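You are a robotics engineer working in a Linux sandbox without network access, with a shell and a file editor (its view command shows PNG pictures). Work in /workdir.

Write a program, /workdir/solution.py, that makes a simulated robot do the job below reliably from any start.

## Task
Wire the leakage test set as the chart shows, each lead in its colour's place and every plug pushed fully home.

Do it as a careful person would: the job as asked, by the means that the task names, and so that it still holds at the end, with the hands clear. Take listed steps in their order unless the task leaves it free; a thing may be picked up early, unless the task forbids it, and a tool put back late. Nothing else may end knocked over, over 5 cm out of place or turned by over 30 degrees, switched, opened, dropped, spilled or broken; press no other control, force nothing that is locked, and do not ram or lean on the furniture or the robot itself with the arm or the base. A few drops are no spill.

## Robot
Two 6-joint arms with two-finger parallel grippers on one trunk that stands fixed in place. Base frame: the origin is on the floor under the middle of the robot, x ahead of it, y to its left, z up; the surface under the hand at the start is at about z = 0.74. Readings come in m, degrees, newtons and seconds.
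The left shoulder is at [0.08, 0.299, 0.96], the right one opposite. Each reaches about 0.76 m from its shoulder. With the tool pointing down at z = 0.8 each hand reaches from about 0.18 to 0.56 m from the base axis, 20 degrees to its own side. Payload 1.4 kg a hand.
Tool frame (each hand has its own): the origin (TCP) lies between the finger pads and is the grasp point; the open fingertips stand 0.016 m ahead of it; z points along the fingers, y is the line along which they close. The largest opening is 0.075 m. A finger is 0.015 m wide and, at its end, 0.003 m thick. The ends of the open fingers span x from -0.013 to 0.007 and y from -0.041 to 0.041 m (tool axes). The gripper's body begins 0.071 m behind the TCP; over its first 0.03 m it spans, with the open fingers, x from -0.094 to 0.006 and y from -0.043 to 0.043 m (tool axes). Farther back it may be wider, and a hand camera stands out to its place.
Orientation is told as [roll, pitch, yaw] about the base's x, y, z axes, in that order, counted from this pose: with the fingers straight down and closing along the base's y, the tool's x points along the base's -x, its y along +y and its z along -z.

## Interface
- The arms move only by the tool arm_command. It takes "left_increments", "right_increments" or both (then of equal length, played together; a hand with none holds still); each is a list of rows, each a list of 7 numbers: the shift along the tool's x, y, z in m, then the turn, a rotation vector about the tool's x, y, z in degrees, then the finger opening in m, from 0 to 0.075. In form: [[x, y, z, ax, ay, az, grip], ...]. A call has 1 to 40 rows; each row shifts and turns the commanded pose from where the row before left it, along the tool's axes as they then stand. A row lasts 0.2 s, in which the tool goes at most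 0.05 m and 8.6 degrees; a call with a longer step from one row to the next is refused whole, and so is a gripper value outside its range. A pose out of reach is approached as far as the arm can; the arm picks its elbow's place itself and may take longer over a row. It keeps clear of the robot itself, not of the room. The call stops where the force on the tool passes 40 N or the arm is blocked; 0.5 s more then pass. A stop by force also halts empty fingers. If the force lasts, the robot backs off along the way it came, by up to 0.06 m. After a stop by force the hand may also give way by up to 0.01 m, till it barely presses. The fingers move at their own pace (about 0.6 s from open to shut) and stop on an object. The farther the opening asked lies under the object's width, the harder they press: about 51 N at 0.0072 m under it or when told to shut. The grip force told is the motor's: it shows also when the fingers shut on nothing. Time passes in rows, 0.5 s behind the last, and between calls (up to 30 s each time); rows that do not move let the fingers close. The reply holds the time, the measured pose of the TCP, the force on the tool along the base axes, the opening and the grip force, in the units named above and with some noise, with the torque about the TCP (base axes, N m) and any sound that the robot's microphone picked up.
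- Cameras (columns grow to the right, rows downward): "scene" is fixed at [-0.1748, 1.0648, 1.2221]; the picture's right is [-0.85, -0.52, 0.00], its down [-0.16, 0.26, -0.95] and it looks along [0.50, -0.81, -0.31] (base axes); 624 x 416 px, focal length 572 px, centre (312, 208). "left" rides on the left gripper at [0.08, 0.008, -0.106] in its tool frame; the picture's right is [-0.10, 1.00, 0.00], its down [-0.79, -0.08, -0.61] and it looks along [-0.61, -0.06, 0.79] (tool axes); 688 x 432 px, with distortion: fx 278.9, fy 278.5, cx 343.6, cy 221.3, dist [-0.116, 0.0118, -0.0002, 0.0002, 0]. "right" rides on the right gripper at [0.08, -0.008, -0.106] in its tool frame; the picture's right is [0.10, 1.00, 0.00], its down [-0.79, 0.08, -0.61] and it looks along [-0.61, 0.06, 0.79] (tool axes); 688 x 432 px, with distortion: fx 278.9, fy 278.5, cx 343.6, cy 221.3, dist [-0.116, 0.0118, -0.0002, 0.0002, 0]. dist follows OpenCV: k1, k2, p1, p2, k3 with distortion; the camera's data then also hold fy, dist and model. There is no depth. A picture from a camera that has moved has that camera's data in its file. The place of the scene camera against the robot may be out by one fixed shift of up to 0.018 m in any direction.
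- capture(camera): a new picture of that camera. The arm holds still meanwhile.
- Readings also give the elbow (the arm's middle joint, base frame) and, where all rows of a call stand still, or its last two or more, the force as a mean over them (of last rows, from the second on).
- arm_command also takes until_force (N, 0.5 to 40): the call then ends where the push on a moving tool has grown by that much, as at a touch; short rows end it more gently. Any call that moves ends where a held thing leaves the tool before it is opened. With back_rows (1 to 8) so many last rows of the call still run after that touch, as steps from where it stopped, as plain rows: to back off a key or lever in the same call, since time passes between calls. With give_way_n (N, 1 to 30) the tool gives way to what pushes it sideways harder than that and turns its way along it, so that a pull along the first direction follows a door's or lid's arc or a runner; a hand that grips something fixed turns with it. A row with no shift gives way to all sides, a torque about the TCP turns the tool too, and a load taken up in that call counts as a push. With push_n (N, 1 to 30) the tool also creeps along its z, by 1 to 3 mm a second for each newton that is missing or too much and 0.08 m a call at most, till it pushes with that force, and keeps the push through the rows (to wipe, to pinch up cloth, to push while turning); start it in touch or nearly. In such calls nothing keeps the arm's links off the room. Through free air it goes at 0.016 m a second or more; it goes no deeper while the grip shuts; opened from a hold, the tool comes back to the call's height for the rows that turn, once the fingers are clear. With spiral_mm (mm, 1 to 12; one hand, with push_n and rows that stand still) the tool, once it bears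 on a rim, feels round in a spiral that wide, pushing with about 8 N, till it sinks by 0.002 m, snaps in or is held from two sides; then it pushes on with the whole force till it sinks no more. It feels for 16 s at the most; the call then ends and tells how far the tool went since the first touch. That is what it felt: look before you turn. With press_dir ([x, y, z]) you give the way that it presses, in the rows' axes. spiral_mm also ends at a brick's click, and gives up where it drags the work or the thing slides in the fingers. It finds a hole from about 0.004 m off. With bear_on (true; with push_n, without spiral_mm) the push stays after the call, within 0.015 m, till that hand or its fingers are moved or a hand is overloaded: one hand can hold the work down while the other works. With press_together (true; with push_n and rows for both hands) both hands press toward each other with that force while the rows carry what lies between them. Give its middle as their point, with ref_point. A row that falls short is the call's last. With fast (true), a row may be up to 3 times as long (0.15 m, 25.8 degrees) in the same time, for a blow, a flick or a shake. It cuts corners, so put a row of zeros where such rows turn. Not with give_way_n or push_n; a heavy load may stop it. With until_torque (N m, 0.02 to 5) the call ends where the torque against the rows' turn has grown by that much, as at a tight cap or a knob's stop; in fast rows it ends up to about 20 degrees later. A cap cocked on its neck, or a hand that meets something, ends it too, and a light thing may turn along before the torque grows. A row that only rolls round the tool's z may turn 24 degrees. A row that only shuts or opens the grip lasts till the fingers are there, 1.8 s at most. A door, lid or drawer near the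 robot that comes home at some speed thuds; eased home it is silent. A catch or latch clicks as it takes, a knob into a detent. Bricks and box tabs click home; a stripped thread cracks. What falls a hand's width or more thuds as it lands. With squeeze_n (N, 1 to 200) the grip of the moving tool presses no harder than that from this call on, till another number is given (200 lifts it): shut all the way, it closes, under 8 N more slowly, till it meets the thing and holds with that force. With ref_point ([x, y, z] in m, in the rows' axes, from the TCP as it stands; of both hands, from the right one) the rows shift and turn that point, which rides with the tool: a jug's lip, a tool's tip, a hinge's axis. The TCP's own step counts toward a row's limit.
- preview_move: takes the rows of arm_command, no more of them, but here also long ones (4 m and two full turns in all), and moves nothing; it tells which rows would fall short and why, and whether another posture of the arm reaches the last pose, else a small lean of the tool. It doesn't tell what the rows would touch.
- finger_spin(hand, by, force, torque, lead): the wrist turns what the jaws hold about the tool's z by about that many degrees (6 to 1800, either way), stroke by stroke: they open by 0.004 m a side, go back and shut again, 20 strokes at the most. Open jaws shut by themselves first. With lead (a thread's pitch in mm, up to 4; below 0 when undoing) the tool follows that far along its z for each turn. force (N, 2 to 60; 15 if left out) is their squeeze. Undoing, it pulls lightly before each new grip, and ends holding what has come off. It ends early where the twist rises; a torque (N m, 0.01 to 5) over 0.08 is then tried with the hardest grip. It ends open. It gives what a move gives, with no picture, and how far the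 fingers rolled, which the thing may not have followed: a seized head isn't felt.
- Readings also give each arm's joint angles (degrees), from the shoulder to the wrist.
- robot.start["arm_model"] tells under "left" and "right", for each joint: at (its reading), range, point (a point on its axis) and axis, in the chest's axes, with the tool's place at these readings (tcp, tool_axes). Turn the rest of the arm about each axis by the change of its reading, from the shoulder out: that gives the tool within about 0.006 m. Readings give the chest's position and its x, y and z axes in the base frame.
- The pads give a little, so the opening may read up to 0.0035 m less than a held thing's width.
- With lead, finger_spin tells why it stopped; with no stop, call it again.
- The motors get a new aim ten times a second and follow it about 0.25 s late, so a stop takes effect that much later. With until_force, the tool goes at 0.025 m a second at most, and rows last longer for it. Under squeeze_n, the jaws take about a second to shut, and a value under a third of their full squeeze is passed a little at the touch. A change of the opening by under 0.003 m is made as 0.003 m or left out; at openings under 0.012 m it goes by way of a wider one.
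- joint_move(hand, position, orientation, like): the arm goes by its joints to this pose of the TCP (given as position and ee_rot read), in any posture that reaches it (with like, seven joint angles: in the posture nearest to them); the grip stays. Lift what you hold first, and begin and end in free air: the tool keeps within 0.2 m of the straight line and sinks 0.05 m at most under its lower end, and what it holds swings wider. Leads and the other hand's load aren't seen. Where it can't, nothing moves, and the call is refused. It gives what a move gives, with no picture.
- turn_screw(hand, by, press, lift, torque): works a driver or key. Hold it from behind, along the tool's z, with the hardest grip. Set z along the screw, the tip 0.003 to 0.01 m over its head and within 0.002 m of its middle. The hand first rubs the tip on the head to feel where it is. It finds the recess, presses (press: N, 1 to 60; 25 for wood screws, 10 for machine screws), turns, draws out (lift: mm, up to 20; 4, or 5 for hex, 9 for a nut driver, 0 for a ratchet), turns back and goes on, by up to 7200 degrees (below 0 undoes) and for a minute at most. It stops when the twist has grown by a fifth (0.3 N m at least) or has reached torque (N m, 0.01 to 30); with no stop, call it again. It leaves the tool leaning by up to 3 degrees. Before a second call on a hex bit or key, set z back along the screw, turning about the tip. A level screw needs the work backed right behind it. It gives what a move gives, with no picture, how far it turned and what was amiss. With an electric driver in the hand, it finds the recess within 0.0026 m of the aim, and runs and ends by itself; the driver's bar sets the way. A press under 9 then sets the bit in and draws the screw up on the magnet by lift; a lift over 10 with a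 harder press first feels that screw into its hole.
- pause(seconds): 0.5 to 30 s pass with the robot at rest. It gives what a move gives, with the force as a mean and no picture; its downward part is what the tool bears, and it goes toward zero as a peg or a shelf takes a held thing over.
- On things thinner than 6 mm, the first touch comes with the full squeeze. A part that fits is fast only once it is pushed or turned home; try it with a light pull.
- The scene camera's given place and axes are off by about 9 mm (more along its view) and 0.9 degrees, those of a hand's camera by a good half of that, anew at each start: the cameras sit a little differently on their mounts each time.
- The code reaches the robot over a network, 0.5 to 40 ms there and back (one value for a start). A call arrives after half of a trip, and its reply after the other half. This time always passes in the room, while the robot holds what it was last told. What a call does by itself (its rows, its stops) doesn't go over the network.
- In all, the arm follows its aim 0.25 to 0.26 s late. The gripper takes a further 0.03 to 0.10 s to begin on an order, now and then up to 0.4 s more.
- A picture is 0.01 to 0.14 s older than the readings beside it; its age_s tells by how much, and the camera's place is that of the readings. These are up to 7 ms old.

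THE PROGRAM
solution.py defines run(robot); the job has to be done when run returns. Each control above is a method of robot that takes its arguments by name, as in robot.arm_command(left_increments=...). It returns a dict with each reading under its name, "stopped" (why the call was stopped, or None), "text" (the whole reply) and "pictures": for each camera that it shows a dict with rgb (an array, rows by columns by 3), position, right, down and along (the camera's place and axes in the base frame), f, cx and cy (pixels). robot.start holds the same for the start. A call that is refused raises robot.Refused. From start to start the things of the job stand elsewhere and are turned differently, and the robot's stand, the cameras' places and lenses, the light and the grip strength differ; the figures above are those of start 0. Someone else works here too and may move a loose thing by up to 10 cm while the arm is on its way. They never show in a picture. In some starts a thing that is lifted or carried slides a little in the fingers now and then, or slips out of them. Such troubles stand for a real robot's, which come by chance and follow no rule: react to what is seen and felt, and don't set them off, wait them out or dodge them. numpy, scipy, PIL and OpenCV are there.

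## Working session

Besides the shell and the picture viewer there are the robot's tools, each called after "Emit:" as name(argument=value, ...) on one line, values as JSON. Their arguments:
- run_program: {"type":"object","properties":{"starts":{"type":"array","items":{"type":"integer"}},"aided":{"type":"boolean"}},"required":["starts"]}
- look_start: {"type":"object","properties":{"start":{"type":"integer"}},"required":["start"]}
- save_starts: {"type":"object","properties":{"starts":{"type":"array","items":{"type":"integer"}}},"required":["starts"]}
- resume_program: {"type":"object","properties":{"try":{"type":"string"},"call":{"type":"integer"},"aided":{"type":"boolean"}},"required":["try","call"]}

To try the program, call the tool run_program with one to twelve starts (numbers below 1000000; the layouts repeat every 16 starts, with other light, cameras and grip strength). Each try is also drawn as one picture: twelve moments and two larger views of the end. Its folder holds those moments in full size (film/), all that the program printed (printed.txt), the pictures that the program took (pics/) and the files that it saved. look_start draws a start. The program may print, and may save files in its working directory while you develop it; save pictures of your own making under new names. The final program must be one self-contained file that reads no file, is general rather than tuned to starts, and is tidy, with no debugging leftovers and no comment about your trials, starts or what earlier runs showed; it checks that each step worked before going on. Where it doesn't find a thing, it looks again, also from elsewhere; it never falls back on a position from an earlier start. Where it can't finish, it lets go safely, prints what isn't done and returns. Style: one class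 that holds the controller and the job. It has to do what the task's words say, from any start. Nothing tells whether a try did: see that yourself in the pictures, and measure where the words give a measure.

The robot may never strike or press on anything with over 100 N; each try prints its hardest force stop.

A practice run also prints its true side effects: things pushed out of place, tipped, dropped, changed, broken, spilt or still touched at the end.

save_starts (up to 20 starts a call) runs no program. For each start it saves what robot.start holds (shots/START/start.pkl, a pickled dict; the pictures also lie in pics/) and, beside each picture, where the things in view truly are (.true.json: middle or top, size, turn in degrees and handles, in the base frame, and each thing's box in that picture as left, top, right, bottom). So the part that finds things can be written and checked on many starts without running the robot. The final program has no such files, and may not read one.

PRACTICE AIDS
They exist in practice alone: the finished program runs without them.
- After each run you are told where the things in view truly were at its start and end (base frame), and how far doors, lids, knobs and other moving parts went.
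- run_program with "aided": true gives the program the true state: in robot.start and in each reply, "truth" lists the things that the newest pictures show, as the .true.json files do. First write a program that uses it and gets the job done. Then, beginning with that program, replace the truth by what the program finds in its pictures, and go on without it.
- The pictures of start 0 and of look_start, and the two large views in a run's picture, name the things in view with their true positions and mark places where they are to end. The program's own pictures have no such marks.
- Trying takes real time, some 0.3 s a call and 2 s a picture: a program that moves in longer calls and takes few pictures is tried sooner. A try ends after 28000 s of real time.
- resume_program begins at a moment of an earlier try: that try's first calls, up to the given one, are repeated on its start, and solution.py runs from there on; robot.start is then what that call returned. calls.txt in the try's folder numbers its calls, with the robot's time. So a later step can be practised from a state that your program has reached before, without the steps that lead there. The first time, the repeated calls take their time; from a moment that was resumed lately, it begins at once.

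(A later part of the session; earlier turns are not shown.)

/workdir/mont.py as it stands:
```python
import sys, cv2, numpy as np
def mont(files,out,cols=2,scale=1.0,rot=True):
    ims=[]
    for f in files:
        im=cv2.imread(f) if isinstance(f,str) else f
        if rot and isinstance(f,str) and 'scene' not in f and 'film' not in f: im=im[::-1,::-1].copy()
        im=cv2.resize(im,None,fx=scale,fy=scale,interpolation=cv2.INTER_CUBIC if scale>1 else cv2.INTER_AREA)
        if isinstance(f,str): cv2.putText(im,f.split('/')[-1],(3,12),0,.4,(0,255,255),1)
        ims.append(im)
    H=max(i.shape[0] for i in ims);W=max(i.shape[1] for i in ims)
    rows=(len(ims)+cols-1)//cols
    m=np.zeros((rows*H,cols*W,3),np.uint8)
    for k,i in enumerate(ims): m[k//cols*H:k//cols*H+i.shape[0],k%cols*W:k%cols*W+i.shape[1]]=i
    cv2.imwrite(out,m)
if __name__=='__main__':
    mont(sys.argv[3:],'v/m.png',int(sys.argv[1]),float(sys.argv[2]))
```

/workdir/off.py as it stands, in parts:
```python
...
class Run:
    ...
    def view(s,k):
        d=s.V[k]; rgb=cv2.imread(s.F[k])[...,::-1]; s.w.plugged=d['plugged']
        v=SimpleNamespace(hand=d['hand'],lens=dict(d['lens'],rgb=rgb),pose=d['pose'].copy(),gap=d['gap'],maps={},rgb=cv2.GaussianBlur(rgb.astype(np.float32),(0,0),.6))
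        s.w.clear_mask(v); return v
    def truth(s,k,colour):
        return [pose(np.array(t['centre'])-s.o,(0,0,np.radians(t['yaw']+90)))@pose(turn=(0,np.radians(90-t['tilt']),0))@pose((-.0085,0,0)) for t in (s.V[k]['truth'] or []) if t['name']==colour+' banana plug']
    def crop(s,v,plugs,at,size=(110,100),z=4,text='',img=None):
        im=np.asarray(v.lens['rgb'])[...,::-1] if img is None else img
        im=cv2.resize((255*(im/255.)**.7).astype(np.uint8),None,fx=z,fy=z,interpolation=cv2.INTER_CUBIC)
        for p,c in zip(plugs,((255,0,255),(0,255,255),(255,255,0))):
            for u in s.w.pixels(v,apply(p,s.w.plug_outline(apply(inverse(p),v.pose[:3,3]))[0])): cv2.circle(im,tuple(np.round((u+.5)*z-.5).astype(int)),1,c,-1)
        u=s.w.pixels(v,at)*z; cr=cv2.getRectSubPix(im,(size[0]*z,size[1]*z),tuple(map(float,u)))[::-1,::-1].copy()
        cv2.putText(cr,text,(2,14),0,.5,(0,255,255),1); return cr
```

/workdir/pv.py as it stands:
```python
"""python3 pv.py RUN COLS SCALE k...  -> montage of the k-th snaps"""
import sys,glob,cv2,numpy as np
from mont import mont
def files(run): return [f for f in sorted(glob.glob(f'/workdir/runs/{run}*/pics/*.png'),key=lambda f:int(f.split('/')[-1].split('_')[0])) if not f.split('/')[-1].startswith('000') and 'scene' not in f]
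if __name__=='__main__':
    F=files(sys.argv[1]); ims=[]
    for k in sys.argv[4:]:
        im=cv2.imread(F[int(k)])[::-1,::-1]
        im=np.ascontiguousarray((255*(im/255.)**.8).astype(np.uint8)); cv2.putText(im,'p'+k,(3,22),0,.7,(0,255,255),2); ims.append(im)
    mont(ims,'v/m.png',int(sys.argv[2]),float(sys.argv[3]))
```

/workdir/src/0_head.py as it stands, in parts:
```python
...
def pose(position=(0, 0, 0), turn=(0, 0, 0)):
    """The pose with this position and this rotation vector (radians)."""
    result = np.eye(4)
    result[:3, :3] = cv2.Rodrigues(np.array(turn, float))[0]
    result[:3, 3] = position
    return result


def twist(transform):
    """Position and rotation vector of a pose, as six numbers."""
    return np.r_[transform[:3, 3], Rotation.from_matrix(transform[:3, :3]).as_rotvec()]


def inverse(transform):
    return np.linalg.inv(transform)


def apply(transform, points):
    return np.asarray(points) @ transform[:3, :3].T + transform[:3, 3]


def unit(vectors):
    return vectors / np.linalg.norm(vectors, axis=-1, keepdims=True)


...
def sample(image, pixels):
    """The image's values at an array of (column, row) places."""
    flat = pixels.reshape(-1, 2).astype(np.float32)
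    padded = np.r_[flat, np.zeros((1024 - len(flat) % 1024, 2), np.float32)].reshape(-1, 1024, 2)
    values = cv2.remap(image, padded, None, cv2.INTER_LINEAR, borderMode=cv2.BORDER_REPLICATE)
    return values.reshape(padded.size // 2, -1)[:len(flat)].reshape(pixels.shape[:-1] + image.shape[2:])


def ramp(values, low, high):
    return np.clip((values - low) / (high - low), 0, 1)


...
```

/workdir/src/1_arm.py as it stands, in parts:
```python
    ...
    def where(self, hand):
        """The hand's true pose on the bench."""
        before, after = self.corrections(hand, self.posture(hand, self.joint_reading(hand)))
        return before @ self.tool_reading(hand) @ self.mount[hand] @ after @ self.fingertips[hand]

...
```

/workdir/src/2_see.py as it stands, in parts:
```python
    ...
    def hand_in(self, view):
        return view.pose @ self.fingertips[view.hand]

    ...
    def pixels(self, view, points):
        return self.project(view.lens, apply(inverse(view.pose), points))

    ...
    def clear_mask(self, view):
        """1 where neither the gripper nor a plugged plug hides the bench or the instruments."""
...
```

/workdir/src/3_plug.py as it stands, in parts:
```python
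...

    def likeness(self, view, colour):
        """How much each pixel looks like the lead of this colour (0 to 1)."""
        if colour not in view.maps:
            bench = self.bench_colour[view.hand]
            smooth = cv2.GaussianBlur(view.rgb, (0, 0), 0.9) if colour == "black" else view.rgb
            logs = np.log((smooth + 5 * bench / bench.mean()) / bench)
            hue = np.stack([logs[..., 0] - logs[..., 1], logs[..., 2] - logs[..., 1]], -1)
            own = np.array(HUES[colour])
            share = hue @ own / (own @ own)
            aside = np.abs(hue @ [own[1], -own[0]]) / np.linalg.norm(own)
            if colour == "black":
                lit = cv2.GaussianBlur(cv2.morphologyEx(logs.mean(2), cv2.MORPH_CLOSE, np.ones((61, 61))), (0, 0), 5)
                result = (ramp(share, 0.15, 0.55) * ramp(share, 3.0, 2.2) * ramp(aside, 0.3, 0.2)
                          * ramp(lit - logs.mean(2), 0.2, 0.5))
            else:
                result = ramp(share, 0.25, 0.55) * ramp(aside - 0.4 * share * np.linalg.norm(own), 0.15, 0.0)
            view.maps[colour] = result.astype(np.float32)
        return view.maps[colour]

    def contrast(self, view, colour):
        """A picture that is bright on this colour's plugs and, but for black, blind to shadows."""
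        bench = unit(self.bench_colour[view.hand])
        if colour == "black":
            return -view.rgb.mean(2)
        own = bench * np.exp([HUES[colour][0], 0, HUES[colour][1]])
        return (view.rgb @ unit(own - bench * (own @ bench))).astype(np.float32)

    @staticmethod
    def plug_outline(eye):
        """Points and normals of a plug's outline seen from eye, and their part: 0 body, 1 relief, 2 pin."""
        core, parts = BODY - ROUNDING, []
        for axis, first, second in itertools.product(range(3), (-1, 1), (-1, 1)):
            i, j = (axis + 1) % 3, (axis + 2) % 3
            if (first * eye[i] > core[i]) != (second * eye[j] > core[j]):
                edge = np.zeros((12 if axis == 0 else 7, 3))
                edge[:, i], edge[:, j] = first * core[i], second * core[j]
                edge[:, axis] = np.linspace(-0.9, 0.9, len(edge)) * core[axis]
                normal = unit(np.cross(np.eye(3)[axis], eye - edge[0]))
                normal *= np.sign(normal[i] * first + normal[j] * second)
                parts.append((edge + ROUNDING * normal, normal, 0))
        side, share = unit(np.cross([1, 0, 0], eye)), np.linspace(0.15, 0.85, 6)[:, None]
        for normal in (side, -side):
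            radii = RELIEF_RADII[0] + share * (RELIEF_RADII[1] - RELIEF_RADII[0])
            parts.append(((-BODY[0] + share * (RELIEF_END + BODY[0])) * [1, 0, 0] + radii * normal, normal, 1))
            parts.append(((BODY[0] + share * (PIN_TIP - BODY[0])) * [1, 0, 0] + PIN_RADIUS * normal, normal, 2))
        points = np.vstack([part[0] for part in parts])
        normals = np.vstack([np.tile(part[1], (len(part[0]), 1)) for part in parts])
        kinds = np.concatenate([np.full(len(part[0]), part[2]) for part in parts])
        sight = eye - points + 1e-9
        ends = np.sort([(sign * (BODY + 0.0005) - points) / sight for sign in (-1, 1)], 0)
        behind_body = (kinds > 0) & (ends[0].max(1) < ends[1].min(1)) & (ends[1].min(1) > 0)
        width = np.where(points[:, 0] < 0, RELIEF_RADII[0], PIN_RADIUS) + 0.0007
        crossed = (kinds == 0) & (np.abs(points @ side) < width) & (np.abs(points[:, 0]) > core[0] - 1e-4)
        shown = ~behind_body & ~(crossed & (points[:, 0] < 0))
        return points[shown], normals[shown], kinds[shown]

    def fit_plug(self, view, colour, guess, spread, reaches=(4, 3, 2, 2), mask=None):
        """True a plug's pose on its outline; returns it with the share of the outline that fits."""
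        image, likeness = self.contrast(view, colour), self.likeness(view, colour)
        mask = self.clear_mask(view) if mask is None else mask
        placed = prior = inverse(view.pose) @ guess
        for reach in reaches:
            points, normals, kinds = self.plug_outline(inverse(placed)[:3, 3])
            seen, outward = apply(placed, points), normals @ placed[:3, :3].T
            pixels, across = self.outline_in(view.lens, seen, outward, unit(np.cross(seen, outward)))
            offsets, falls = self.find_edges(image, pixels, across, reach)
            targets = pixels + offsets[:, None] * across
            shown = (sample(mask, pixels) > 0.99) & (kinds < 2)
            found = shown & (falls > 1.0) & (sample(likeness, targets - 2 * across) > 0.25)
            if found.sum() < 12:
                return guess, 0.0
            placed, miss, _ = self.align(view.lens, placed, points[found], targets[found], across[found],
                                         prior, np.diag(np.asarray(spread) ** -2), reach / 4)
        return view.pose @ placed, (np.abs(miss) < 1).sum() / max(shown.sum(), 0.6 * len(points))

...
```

View /workdir/v/m.png

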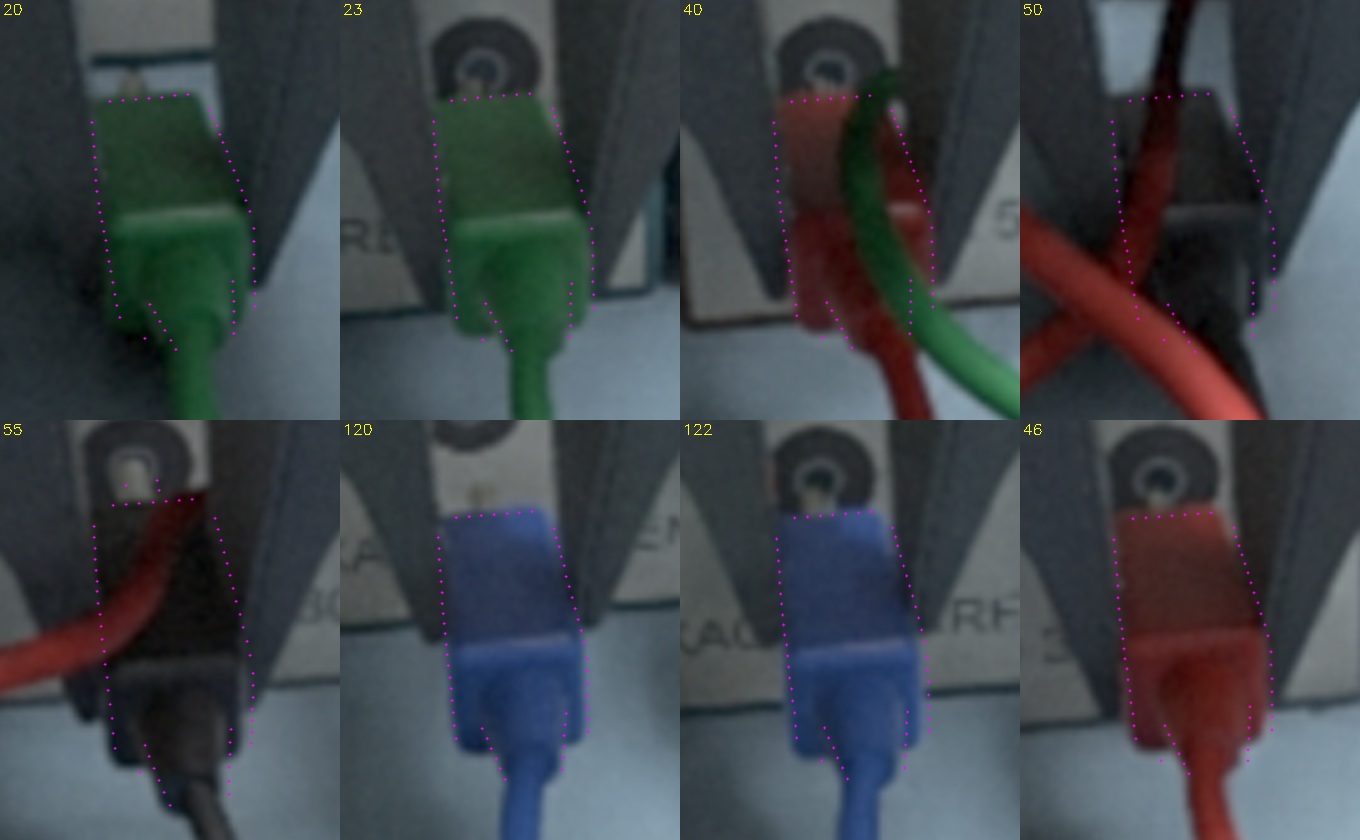

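```bash
cd /workdir; cat > t3.py <<'E'
from off import *
R=Run('009'); C=[]
for k in(17,48,49):
    v=R.view(k); print(R.w.bench_colour)
    im=(255*(v.lens['rgb'][...,::-1]/255.)**.7).astype(np.uint8); L=R.w.likeness(v,'black')
    C+=[im[::-1,::-1][150:,100:560].copy(),cv2.cvtColor((255*L*(.4+.6*R.w.clear_mask(v))).astype(np.uint8),cv2.COLOR_GRAY2BGR)[::-1,::-1][150:,100:560].copy()]
    for T in R.truth(k,'black'): print(k,sample(v.rgb,R.w.pixels(v,apply(T,[[0,0,.0068],[.008,0,.0068],[0,.012,-.0068],[0,-.012,-.0068]]))).round().tolist())
mont(C,'v/m.png',2,1.4)
E
python3 t3.py
```

```text
{'right': array([ 97.9321, 119.6539, 134.6401], dtype=float32), 'left': array([119.8861, 148.7825, 160.8336], dtype=float32)}
17 [[48.0, 50.0, 53.0], [48.0, 49.0, 52.0], [44.0, 50.0, 54.0], [91.0, 113.0, 128.0]]
17 [[45.0, 46.0, 49.0], [46.0, 48.0, 51.0], [85.0, 101.0, 113.0], [84.0, 100.0, 113.0]]
{'right': array([ 97.9321, 119.6539, 134.6401], dtype=float32), 'left': array([119.8861, 148.7825, 160.8336], dtype=float32)}
48 [[157.0, 63.0, 61.0], [60.0, 52.0, 54.0], [65.0, 75.0, 84.0], [108.0, 131.0, 148.0]]
48 [[82.0, 87.0, 90.0], [83.0, 86.0, 90.0], [100.0, 121.0, 136.0], [99.0, 132.0, 134.0]]
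{'right': array([ 97.9321, 119.6539, 134.6401], dtype=float32), 'left': array([119.8861, 148.7825, 160.8336], dtype=float32)}
49 [[21.0, 22.0, 22.0], [22.0, 24.0, 24.0], [9.0, 12.0, 13.0], [85.0, 107.0, 121.0]]
49 [[45.0, 60.0, 53.0], [54.0, 56.0, 58.0], [97.0, 119.0, 135.0], [61.0, 66.0, 70.0]]
```

View /workdir/v/m.png

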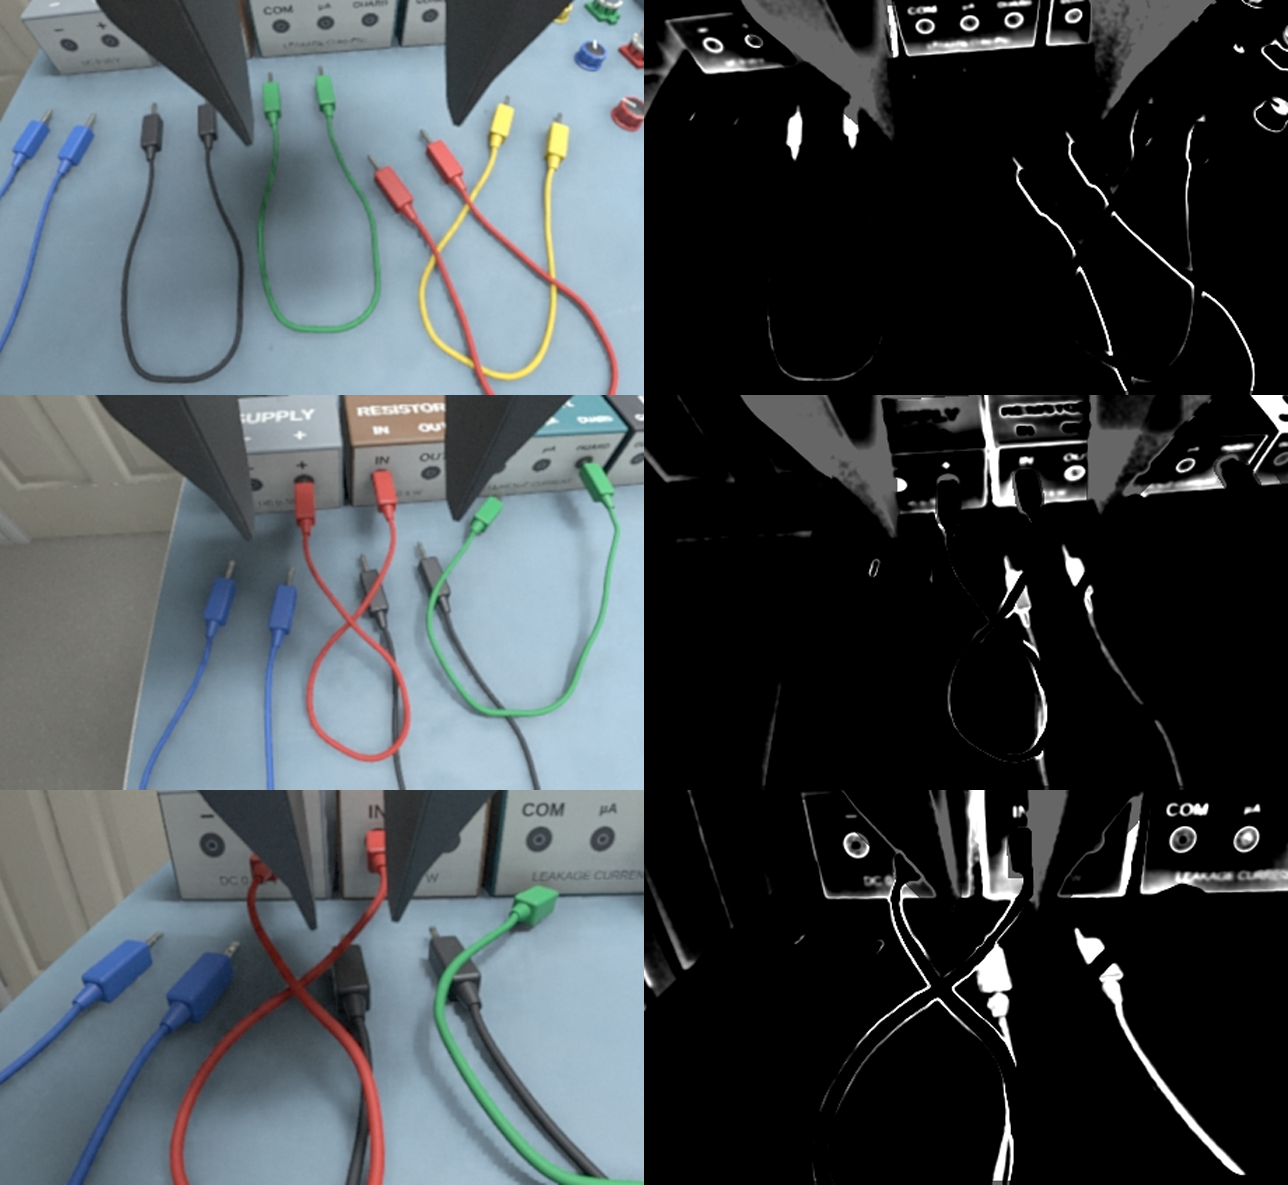

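```bash
cd /workdir; python3 - <<'E'
s=open('src/3_plug.py').read()
i=s.index("    def likeness("); j=s.index("    def contrast(")
s=s[:i]+'''    def likeness(self, view, colour):
        """How much each pixel looks like the lead of this colour (0 to 1)."""
        if colour not in view.maps:
            bench = self.bench_colour[view.hand]
            logs = np.log((view.rgb + 5 * bench / bench.mean()) / bench)
            hue = np.stack([logs[..., 0] - logs[..., 1], logs[..., 2] - logs[..., 1]], -1)
            own = np.array(HUES[colour])
            share = hue @ own / (own @ own)
            if colour == "black":
                size = int(0.04 * view.lens["f"] / (view.pose[2, 3] + 0.05))
                lit = cv2.blur(cv2.morphologyEx(logs.min(2), cv2.MORPH_CLOSE, np.ones((size, size))), (size // 2,) * 2)
                grey = np.clip(cv2.GaussianBlur(share, (0, 0), 1), -0.3, 1)
                result = ramp(np.minimum(lit - logs.max(2), 0.5) + 0.35 * grey, 0.3, 0.55) * self.open_to(view, colour)
            else:
                aside = np.abs(hue @ [own[1], -own[0]]) / np.linalg.norm(own)
                result = ramp(share, 0.25, 0.55) * ramp(aside - 0.4 * share * np.linalg.norm(own), 0.15, 0.0)
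            view.maps[colour] = result.astype(np.float32)
        return view.maps[colour]

    def open_to(self, view, colour):
        """1 where no other brightly coloured lead may hide this one."""
        if (colour, "open") not in view.maps:
            others = np.max([self.likeness(view, other) for other in HUES if other not in (colour, "black")], 0)
            view.maps[colour, "open"] = 1 - cv2.dilate(cv2.GaussianBlur(others, (0, 0), 0.6), np.ones((3, 3)))
        return view.maps[colour, "open"]

'''+s[j:]
s=s.replace('''        side, share = unit(np.cross([1, 0, 0], eye))''','''        side = unit(np.cross([1, 0, 0], eye))
        for angle in np.radians(np.arange(15, 360, 15)):
            normal = np.cos(angle) * side + np.sin(angle) * unit(np.cross(eye, side))
            if abs(np.sin(2 * angle)) > 0.1:
                parts.append(([core * np.sign(normal) + ROUNDING * normal], normal, 0))
        side, share = unit(np.cross([1, 0, 0], eye))''').replace("        side, share = unit(np.cross([1, 0, 0], eye)), np","        share = np")
s=s.replace("width = np.where(points[:, 0] < 0, RELIEF_RADII[0], PIN_RADIUS) + 0.0007\n        crossed = (kinds == 0) & (np.abs(points @ side) < width) & (np.abs(points[:, 0]) > core[0] - 1e-4)\n        shown = ~behind_body & ~(crossed & (points[:, 0] < 0))",
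"crossed = (kinds == 0) & (np.abs(points @ side) < RELIEF_RADII[0] + 0.0004) & (points[:, 0] < 1e-4 - core[0])\n        shown = ~behind_body & ~crossed")
s=s.replace("mask = self.clear_mask(view) if mask is None else mask","mask = self.open_to(view, colour) * (1 if in_hand else self.clear_mask(view))").replace("reaches=(4, 3, 2, 2), mask=None)","reaches=(4, 3, 2, 2), in_hand=False)").replace("shown = (sample(mask, pixels) > 0.99)","shown = (sample(mask, pixels) > 0.7)")
open('src/3_plug.py','w').write(s)
E
cat > t4.py <<'E'
from off import *
import re
R=Run('009'); w=R.w; C=[]; E={}
for l in open(R.dir+'/printed.txt'):
    m=re.match(r' (shut|near) (\w+) n\d+ p(\d+)',l)
    if not m: continue
    k,c=int(m[3]),m[2]; v=R.view(k); H=w.hand_in(v); T=min(R.truth(k,c),key=lambda p:np.linalg.norm(p[:3,3]-H[:3,3]))
    held=inverse(H)@T; 
    g=T@pose((0,0,.001),(0,.03,0))
    p,q=w.fit_plug(v,c,g,(.0002,.0007,.002,.02,.08,.02),(6,4,3,2),True); e=twist(inverse(T)@p)
    E.setdefault((c,m[1],m[1]=='shut' and k or E.get('k')),[]).append(np.r_[e[:3]*1e3,np.degrees(e[3:]),q])
    if m[1]=='shut': E['k']=k
    if k in(20,23,40,50,55,120,122,46): C.append(R.crop(v,[p],T[:3,3],(68,84),5,f'{k}'))
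for k,e in E.items():
    if k!='k': print(k,len(e),np.mean(e,0).round(1),np.std(e,0)[[2,4]].round(1))
mont(C,'v/m.png',4)
E
python3 t4.py
```

```text
('green', 'shut', 20) 1 [ 0.   0.4  0.7  0.   2.1 -1.3  0.8] [0. 0.]
('green', 'near', 20) 3 [-0.   0.   0.2 -0.3  1.5 -1.2  0.8] [0.1 0.4]
('green', 'shut', 27) 1 [ 0.   0.5  0.3 -0.6  1.3 -1.2  0.9] [0. 0.]
('green', 'near', 27) 7 [ 0.   0.1  0.5 -0.3  1.2 -0.8  0.8] [0.2 0.4]
('red', 'shut', 38) 1 [ 0.   0.3  1.2 -0.1  2.1 -0.7  0.8] [0. 0.]
('red', 'near', 38) 2 [-0.  -0.   0.7 -0.2  0.6 -1.1  0.8] [0.2 0.5]
('red', 'shut', 44) 1 [-0.  -2.3  0.  -0.1  1.4 -0.3  0.6] [0. 0.]
('red', 'near', 44) 2 [ 0.   0.4  1.2 -0.6  2.5 -0.7  0.8] [0.2 0.2]
('black', 'shut', 50) 1 [ 0.   1.2  1.1 -0.   1.3 -0.4  0.7] [0. 0.]
('black', 'near', 50) 16 [ 0.   0.5  0.3 -0.2  1.9 -0.7  0.6] [0.8 1.9]
('black', 'shut', 70) 1 [ 0.   0.   1.   0.   1.7 -0.   0. ] [0. 0.]
('black', 'shut', 74) 1 [ 0.   0.   1.   0.   1.7 -0.   0. ] [0. 0.]
('black', 'shut', 78) 1 [ 0.   0.   1.   0.   1.7 -0.   0. ] [0. 0.]
('black', 'shut', 82) 1 [ 0.   0.   1.   0.   1.7 -0.   0. ] [0. 0.]
('yellow', 'shut', 86) 1 [-0.   0.5  0.2  0.2  1.9  0.3  0.8] [0. 0.]
('yellow', 'near', 86) 3 [-0.   0.6  0.2  0.2  0.9  0.4  0.9] [0.5 0.8]
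('yellow', 'shut', 93) 1 [-0.1 -0.9 -2.1  0.   1.1 -1.4  0.8] [0. 0.]
('yellow', 'near', 93) 14 [ 0.   0.2  0.8 -0.2  1.6 -1.   0.8] [0.3 0.6]
('blue', 'shut', 111) 1 [ 0.   0.7  0.9  0.3  0.7 -1.1  0.6] [0. 0.]
('blue', 'shut', 115) 1 [ 0.   0.4  1.2 -0.3  1.4 -1.1  0.5] [0. 0.]
('blue', 'shut', 119) 1 [-0.  -0.1  0.4 -0.4 -1.1 -0.9  0.7] [0. 0.]
('blue', 'near', 119) 7 [-0.   0.4  0.2 -0.6  1.6 -0.9  0.8] [0.4 0.6]
```

```bash
cd /workdir; export OMP_NUM_THREADS=1; cat > t5.py <<'E'
import off
from off import *
import re
R=Run('009'); w=R.w; D=[]; Ly=[]
for l in open(R.dir+'/printed.txt'):
    m=re.match(r' (shut|near|hover) (\w+) n\d+ p(\d+)',l)
    if not m or m[2]=='black': continue
    k,c=int(m[3]),m[2]; v=R.view(k); H=w.hand_in(v); T=min(R.truth(k,c),key=lambda p:np.linalg.norm(p[:3,3]-H[:3,3]))
    w.likeness(v,c); w.open_to(v,c)
    (Ly if m[1]=='hover' else D).append((v,c,T))
for k in (17,18,24,25,35,36,41,42):
    v=R.view(k)
    for c in('blue','green','red','yellow'):
        for T in R.truth(k,c):
            if T[2,3]<.008: Ly.append((v,c,T))
for bx,by,r in ((15.7,6.8,1.8),(15.7,6.8,2.5),(16,7,3),(16,7,3.5),(15.5,6.6,2),(15.7,6.6,2.2),(15.5,6.5,1.8),(16,6.5,2.5)):
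    off.BODY=np.array([bx,by,by])/1e3; off.ROUNDING=r/1e3; out=[]
    for S,sp,ih in((D,(.0002,.0007,.002,.02,.08,.02),True),(D,(.01,.002,.005,.02,.08,.04),True),(Ly,LYING,False),(Ly,(.01,.01,.01,.03,.03,.3),False)):
        E=[]
        for v,c,T in S:
            p,q=w.fit_plug(v,c,T,sp,(4,3,2,2),ih); e=twist(inverse(T)@p)
            if q>.4: E.append(np.r_[e[[0,2]]*1e3,np.degrees(e[4:]),q*10])
        out.append(np.median(E,0).round(1))
    print(bx,by,r,*out)
E
python3 t5.py
```

```text
15.7 6.8 1.8 [ 0.   0.5  1.2 -0.9  7.8] [ 3.9 -1.7 -1.1 -0.8  8.3] [ 0.4 -0.1  0.6  0.1  9.5] [ 2.2 -2.9  0.4  0.   9.6]
15.7 6.8 2.5 [ 0.   0.3 -1.2 -0.7  7.9] [ 1.3 -0.4 -2.1 -0.8  8.3] [ 0.5  0.   0.2 -0.3  9.5] [-0.1  0.7  0.2 -0.3  9.6]
16 7 3 [ 0.   0.3 -0.6 -0.8  7.2] [ 2.9 -1.4 -2.7 -0.9  8.2] [ 0.4 -0.   0.3 -0.2  9.6] [ 0.6 -0.9  0.2 -0.2  9.6]
16 7 3.5 [ 0.   0.2 -2.7 -0.7  7.2] [ 1.5 -0.9 -3.7 -1.2  8.1] [ 0.6  0.  -0.  -0.5  9.5] [-0.3  1.6  0.1 -0.4  9.7]
15.5 6.6 2 [ 0.   0.4 -1.6 -0.6  8.2] [ 0.2  0.4 -1.4 -0.6  8.3] [ 0.4  0.1  0.1 -0.2  9.5] [-0.4  1.9  0.3 -0.2  9.6]
15.7 6.6 2.2 [ 0.   0.4 -1.6 -0.5  8.2] [-0.5  0.7 -1.2 -0.7  8.3] [ 0.5  0.   0.2 -0.2  9.5] [-0.4  1.4  0.3 -0.3  9.5]
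15.5 6.5 1.8 [ 0.   0.4 -1.6 -0.4  8.1] [-0.8  1.  -0.8 -0.6  8.3] [ 0.5  0.1  0.1 -0.1  9.5] [-0.4  2.   0.3 -0.2  9.6]
16 6.5 2.5 [-0.   0.3 -2.5 -0.3  8. ] [-2.6  1.8 -0.9 -0.8  8.1] [ 0.4  0.   0.1 -0.3  9.3] [-0.4  1.3  0.3 -0.3  9.5]
```

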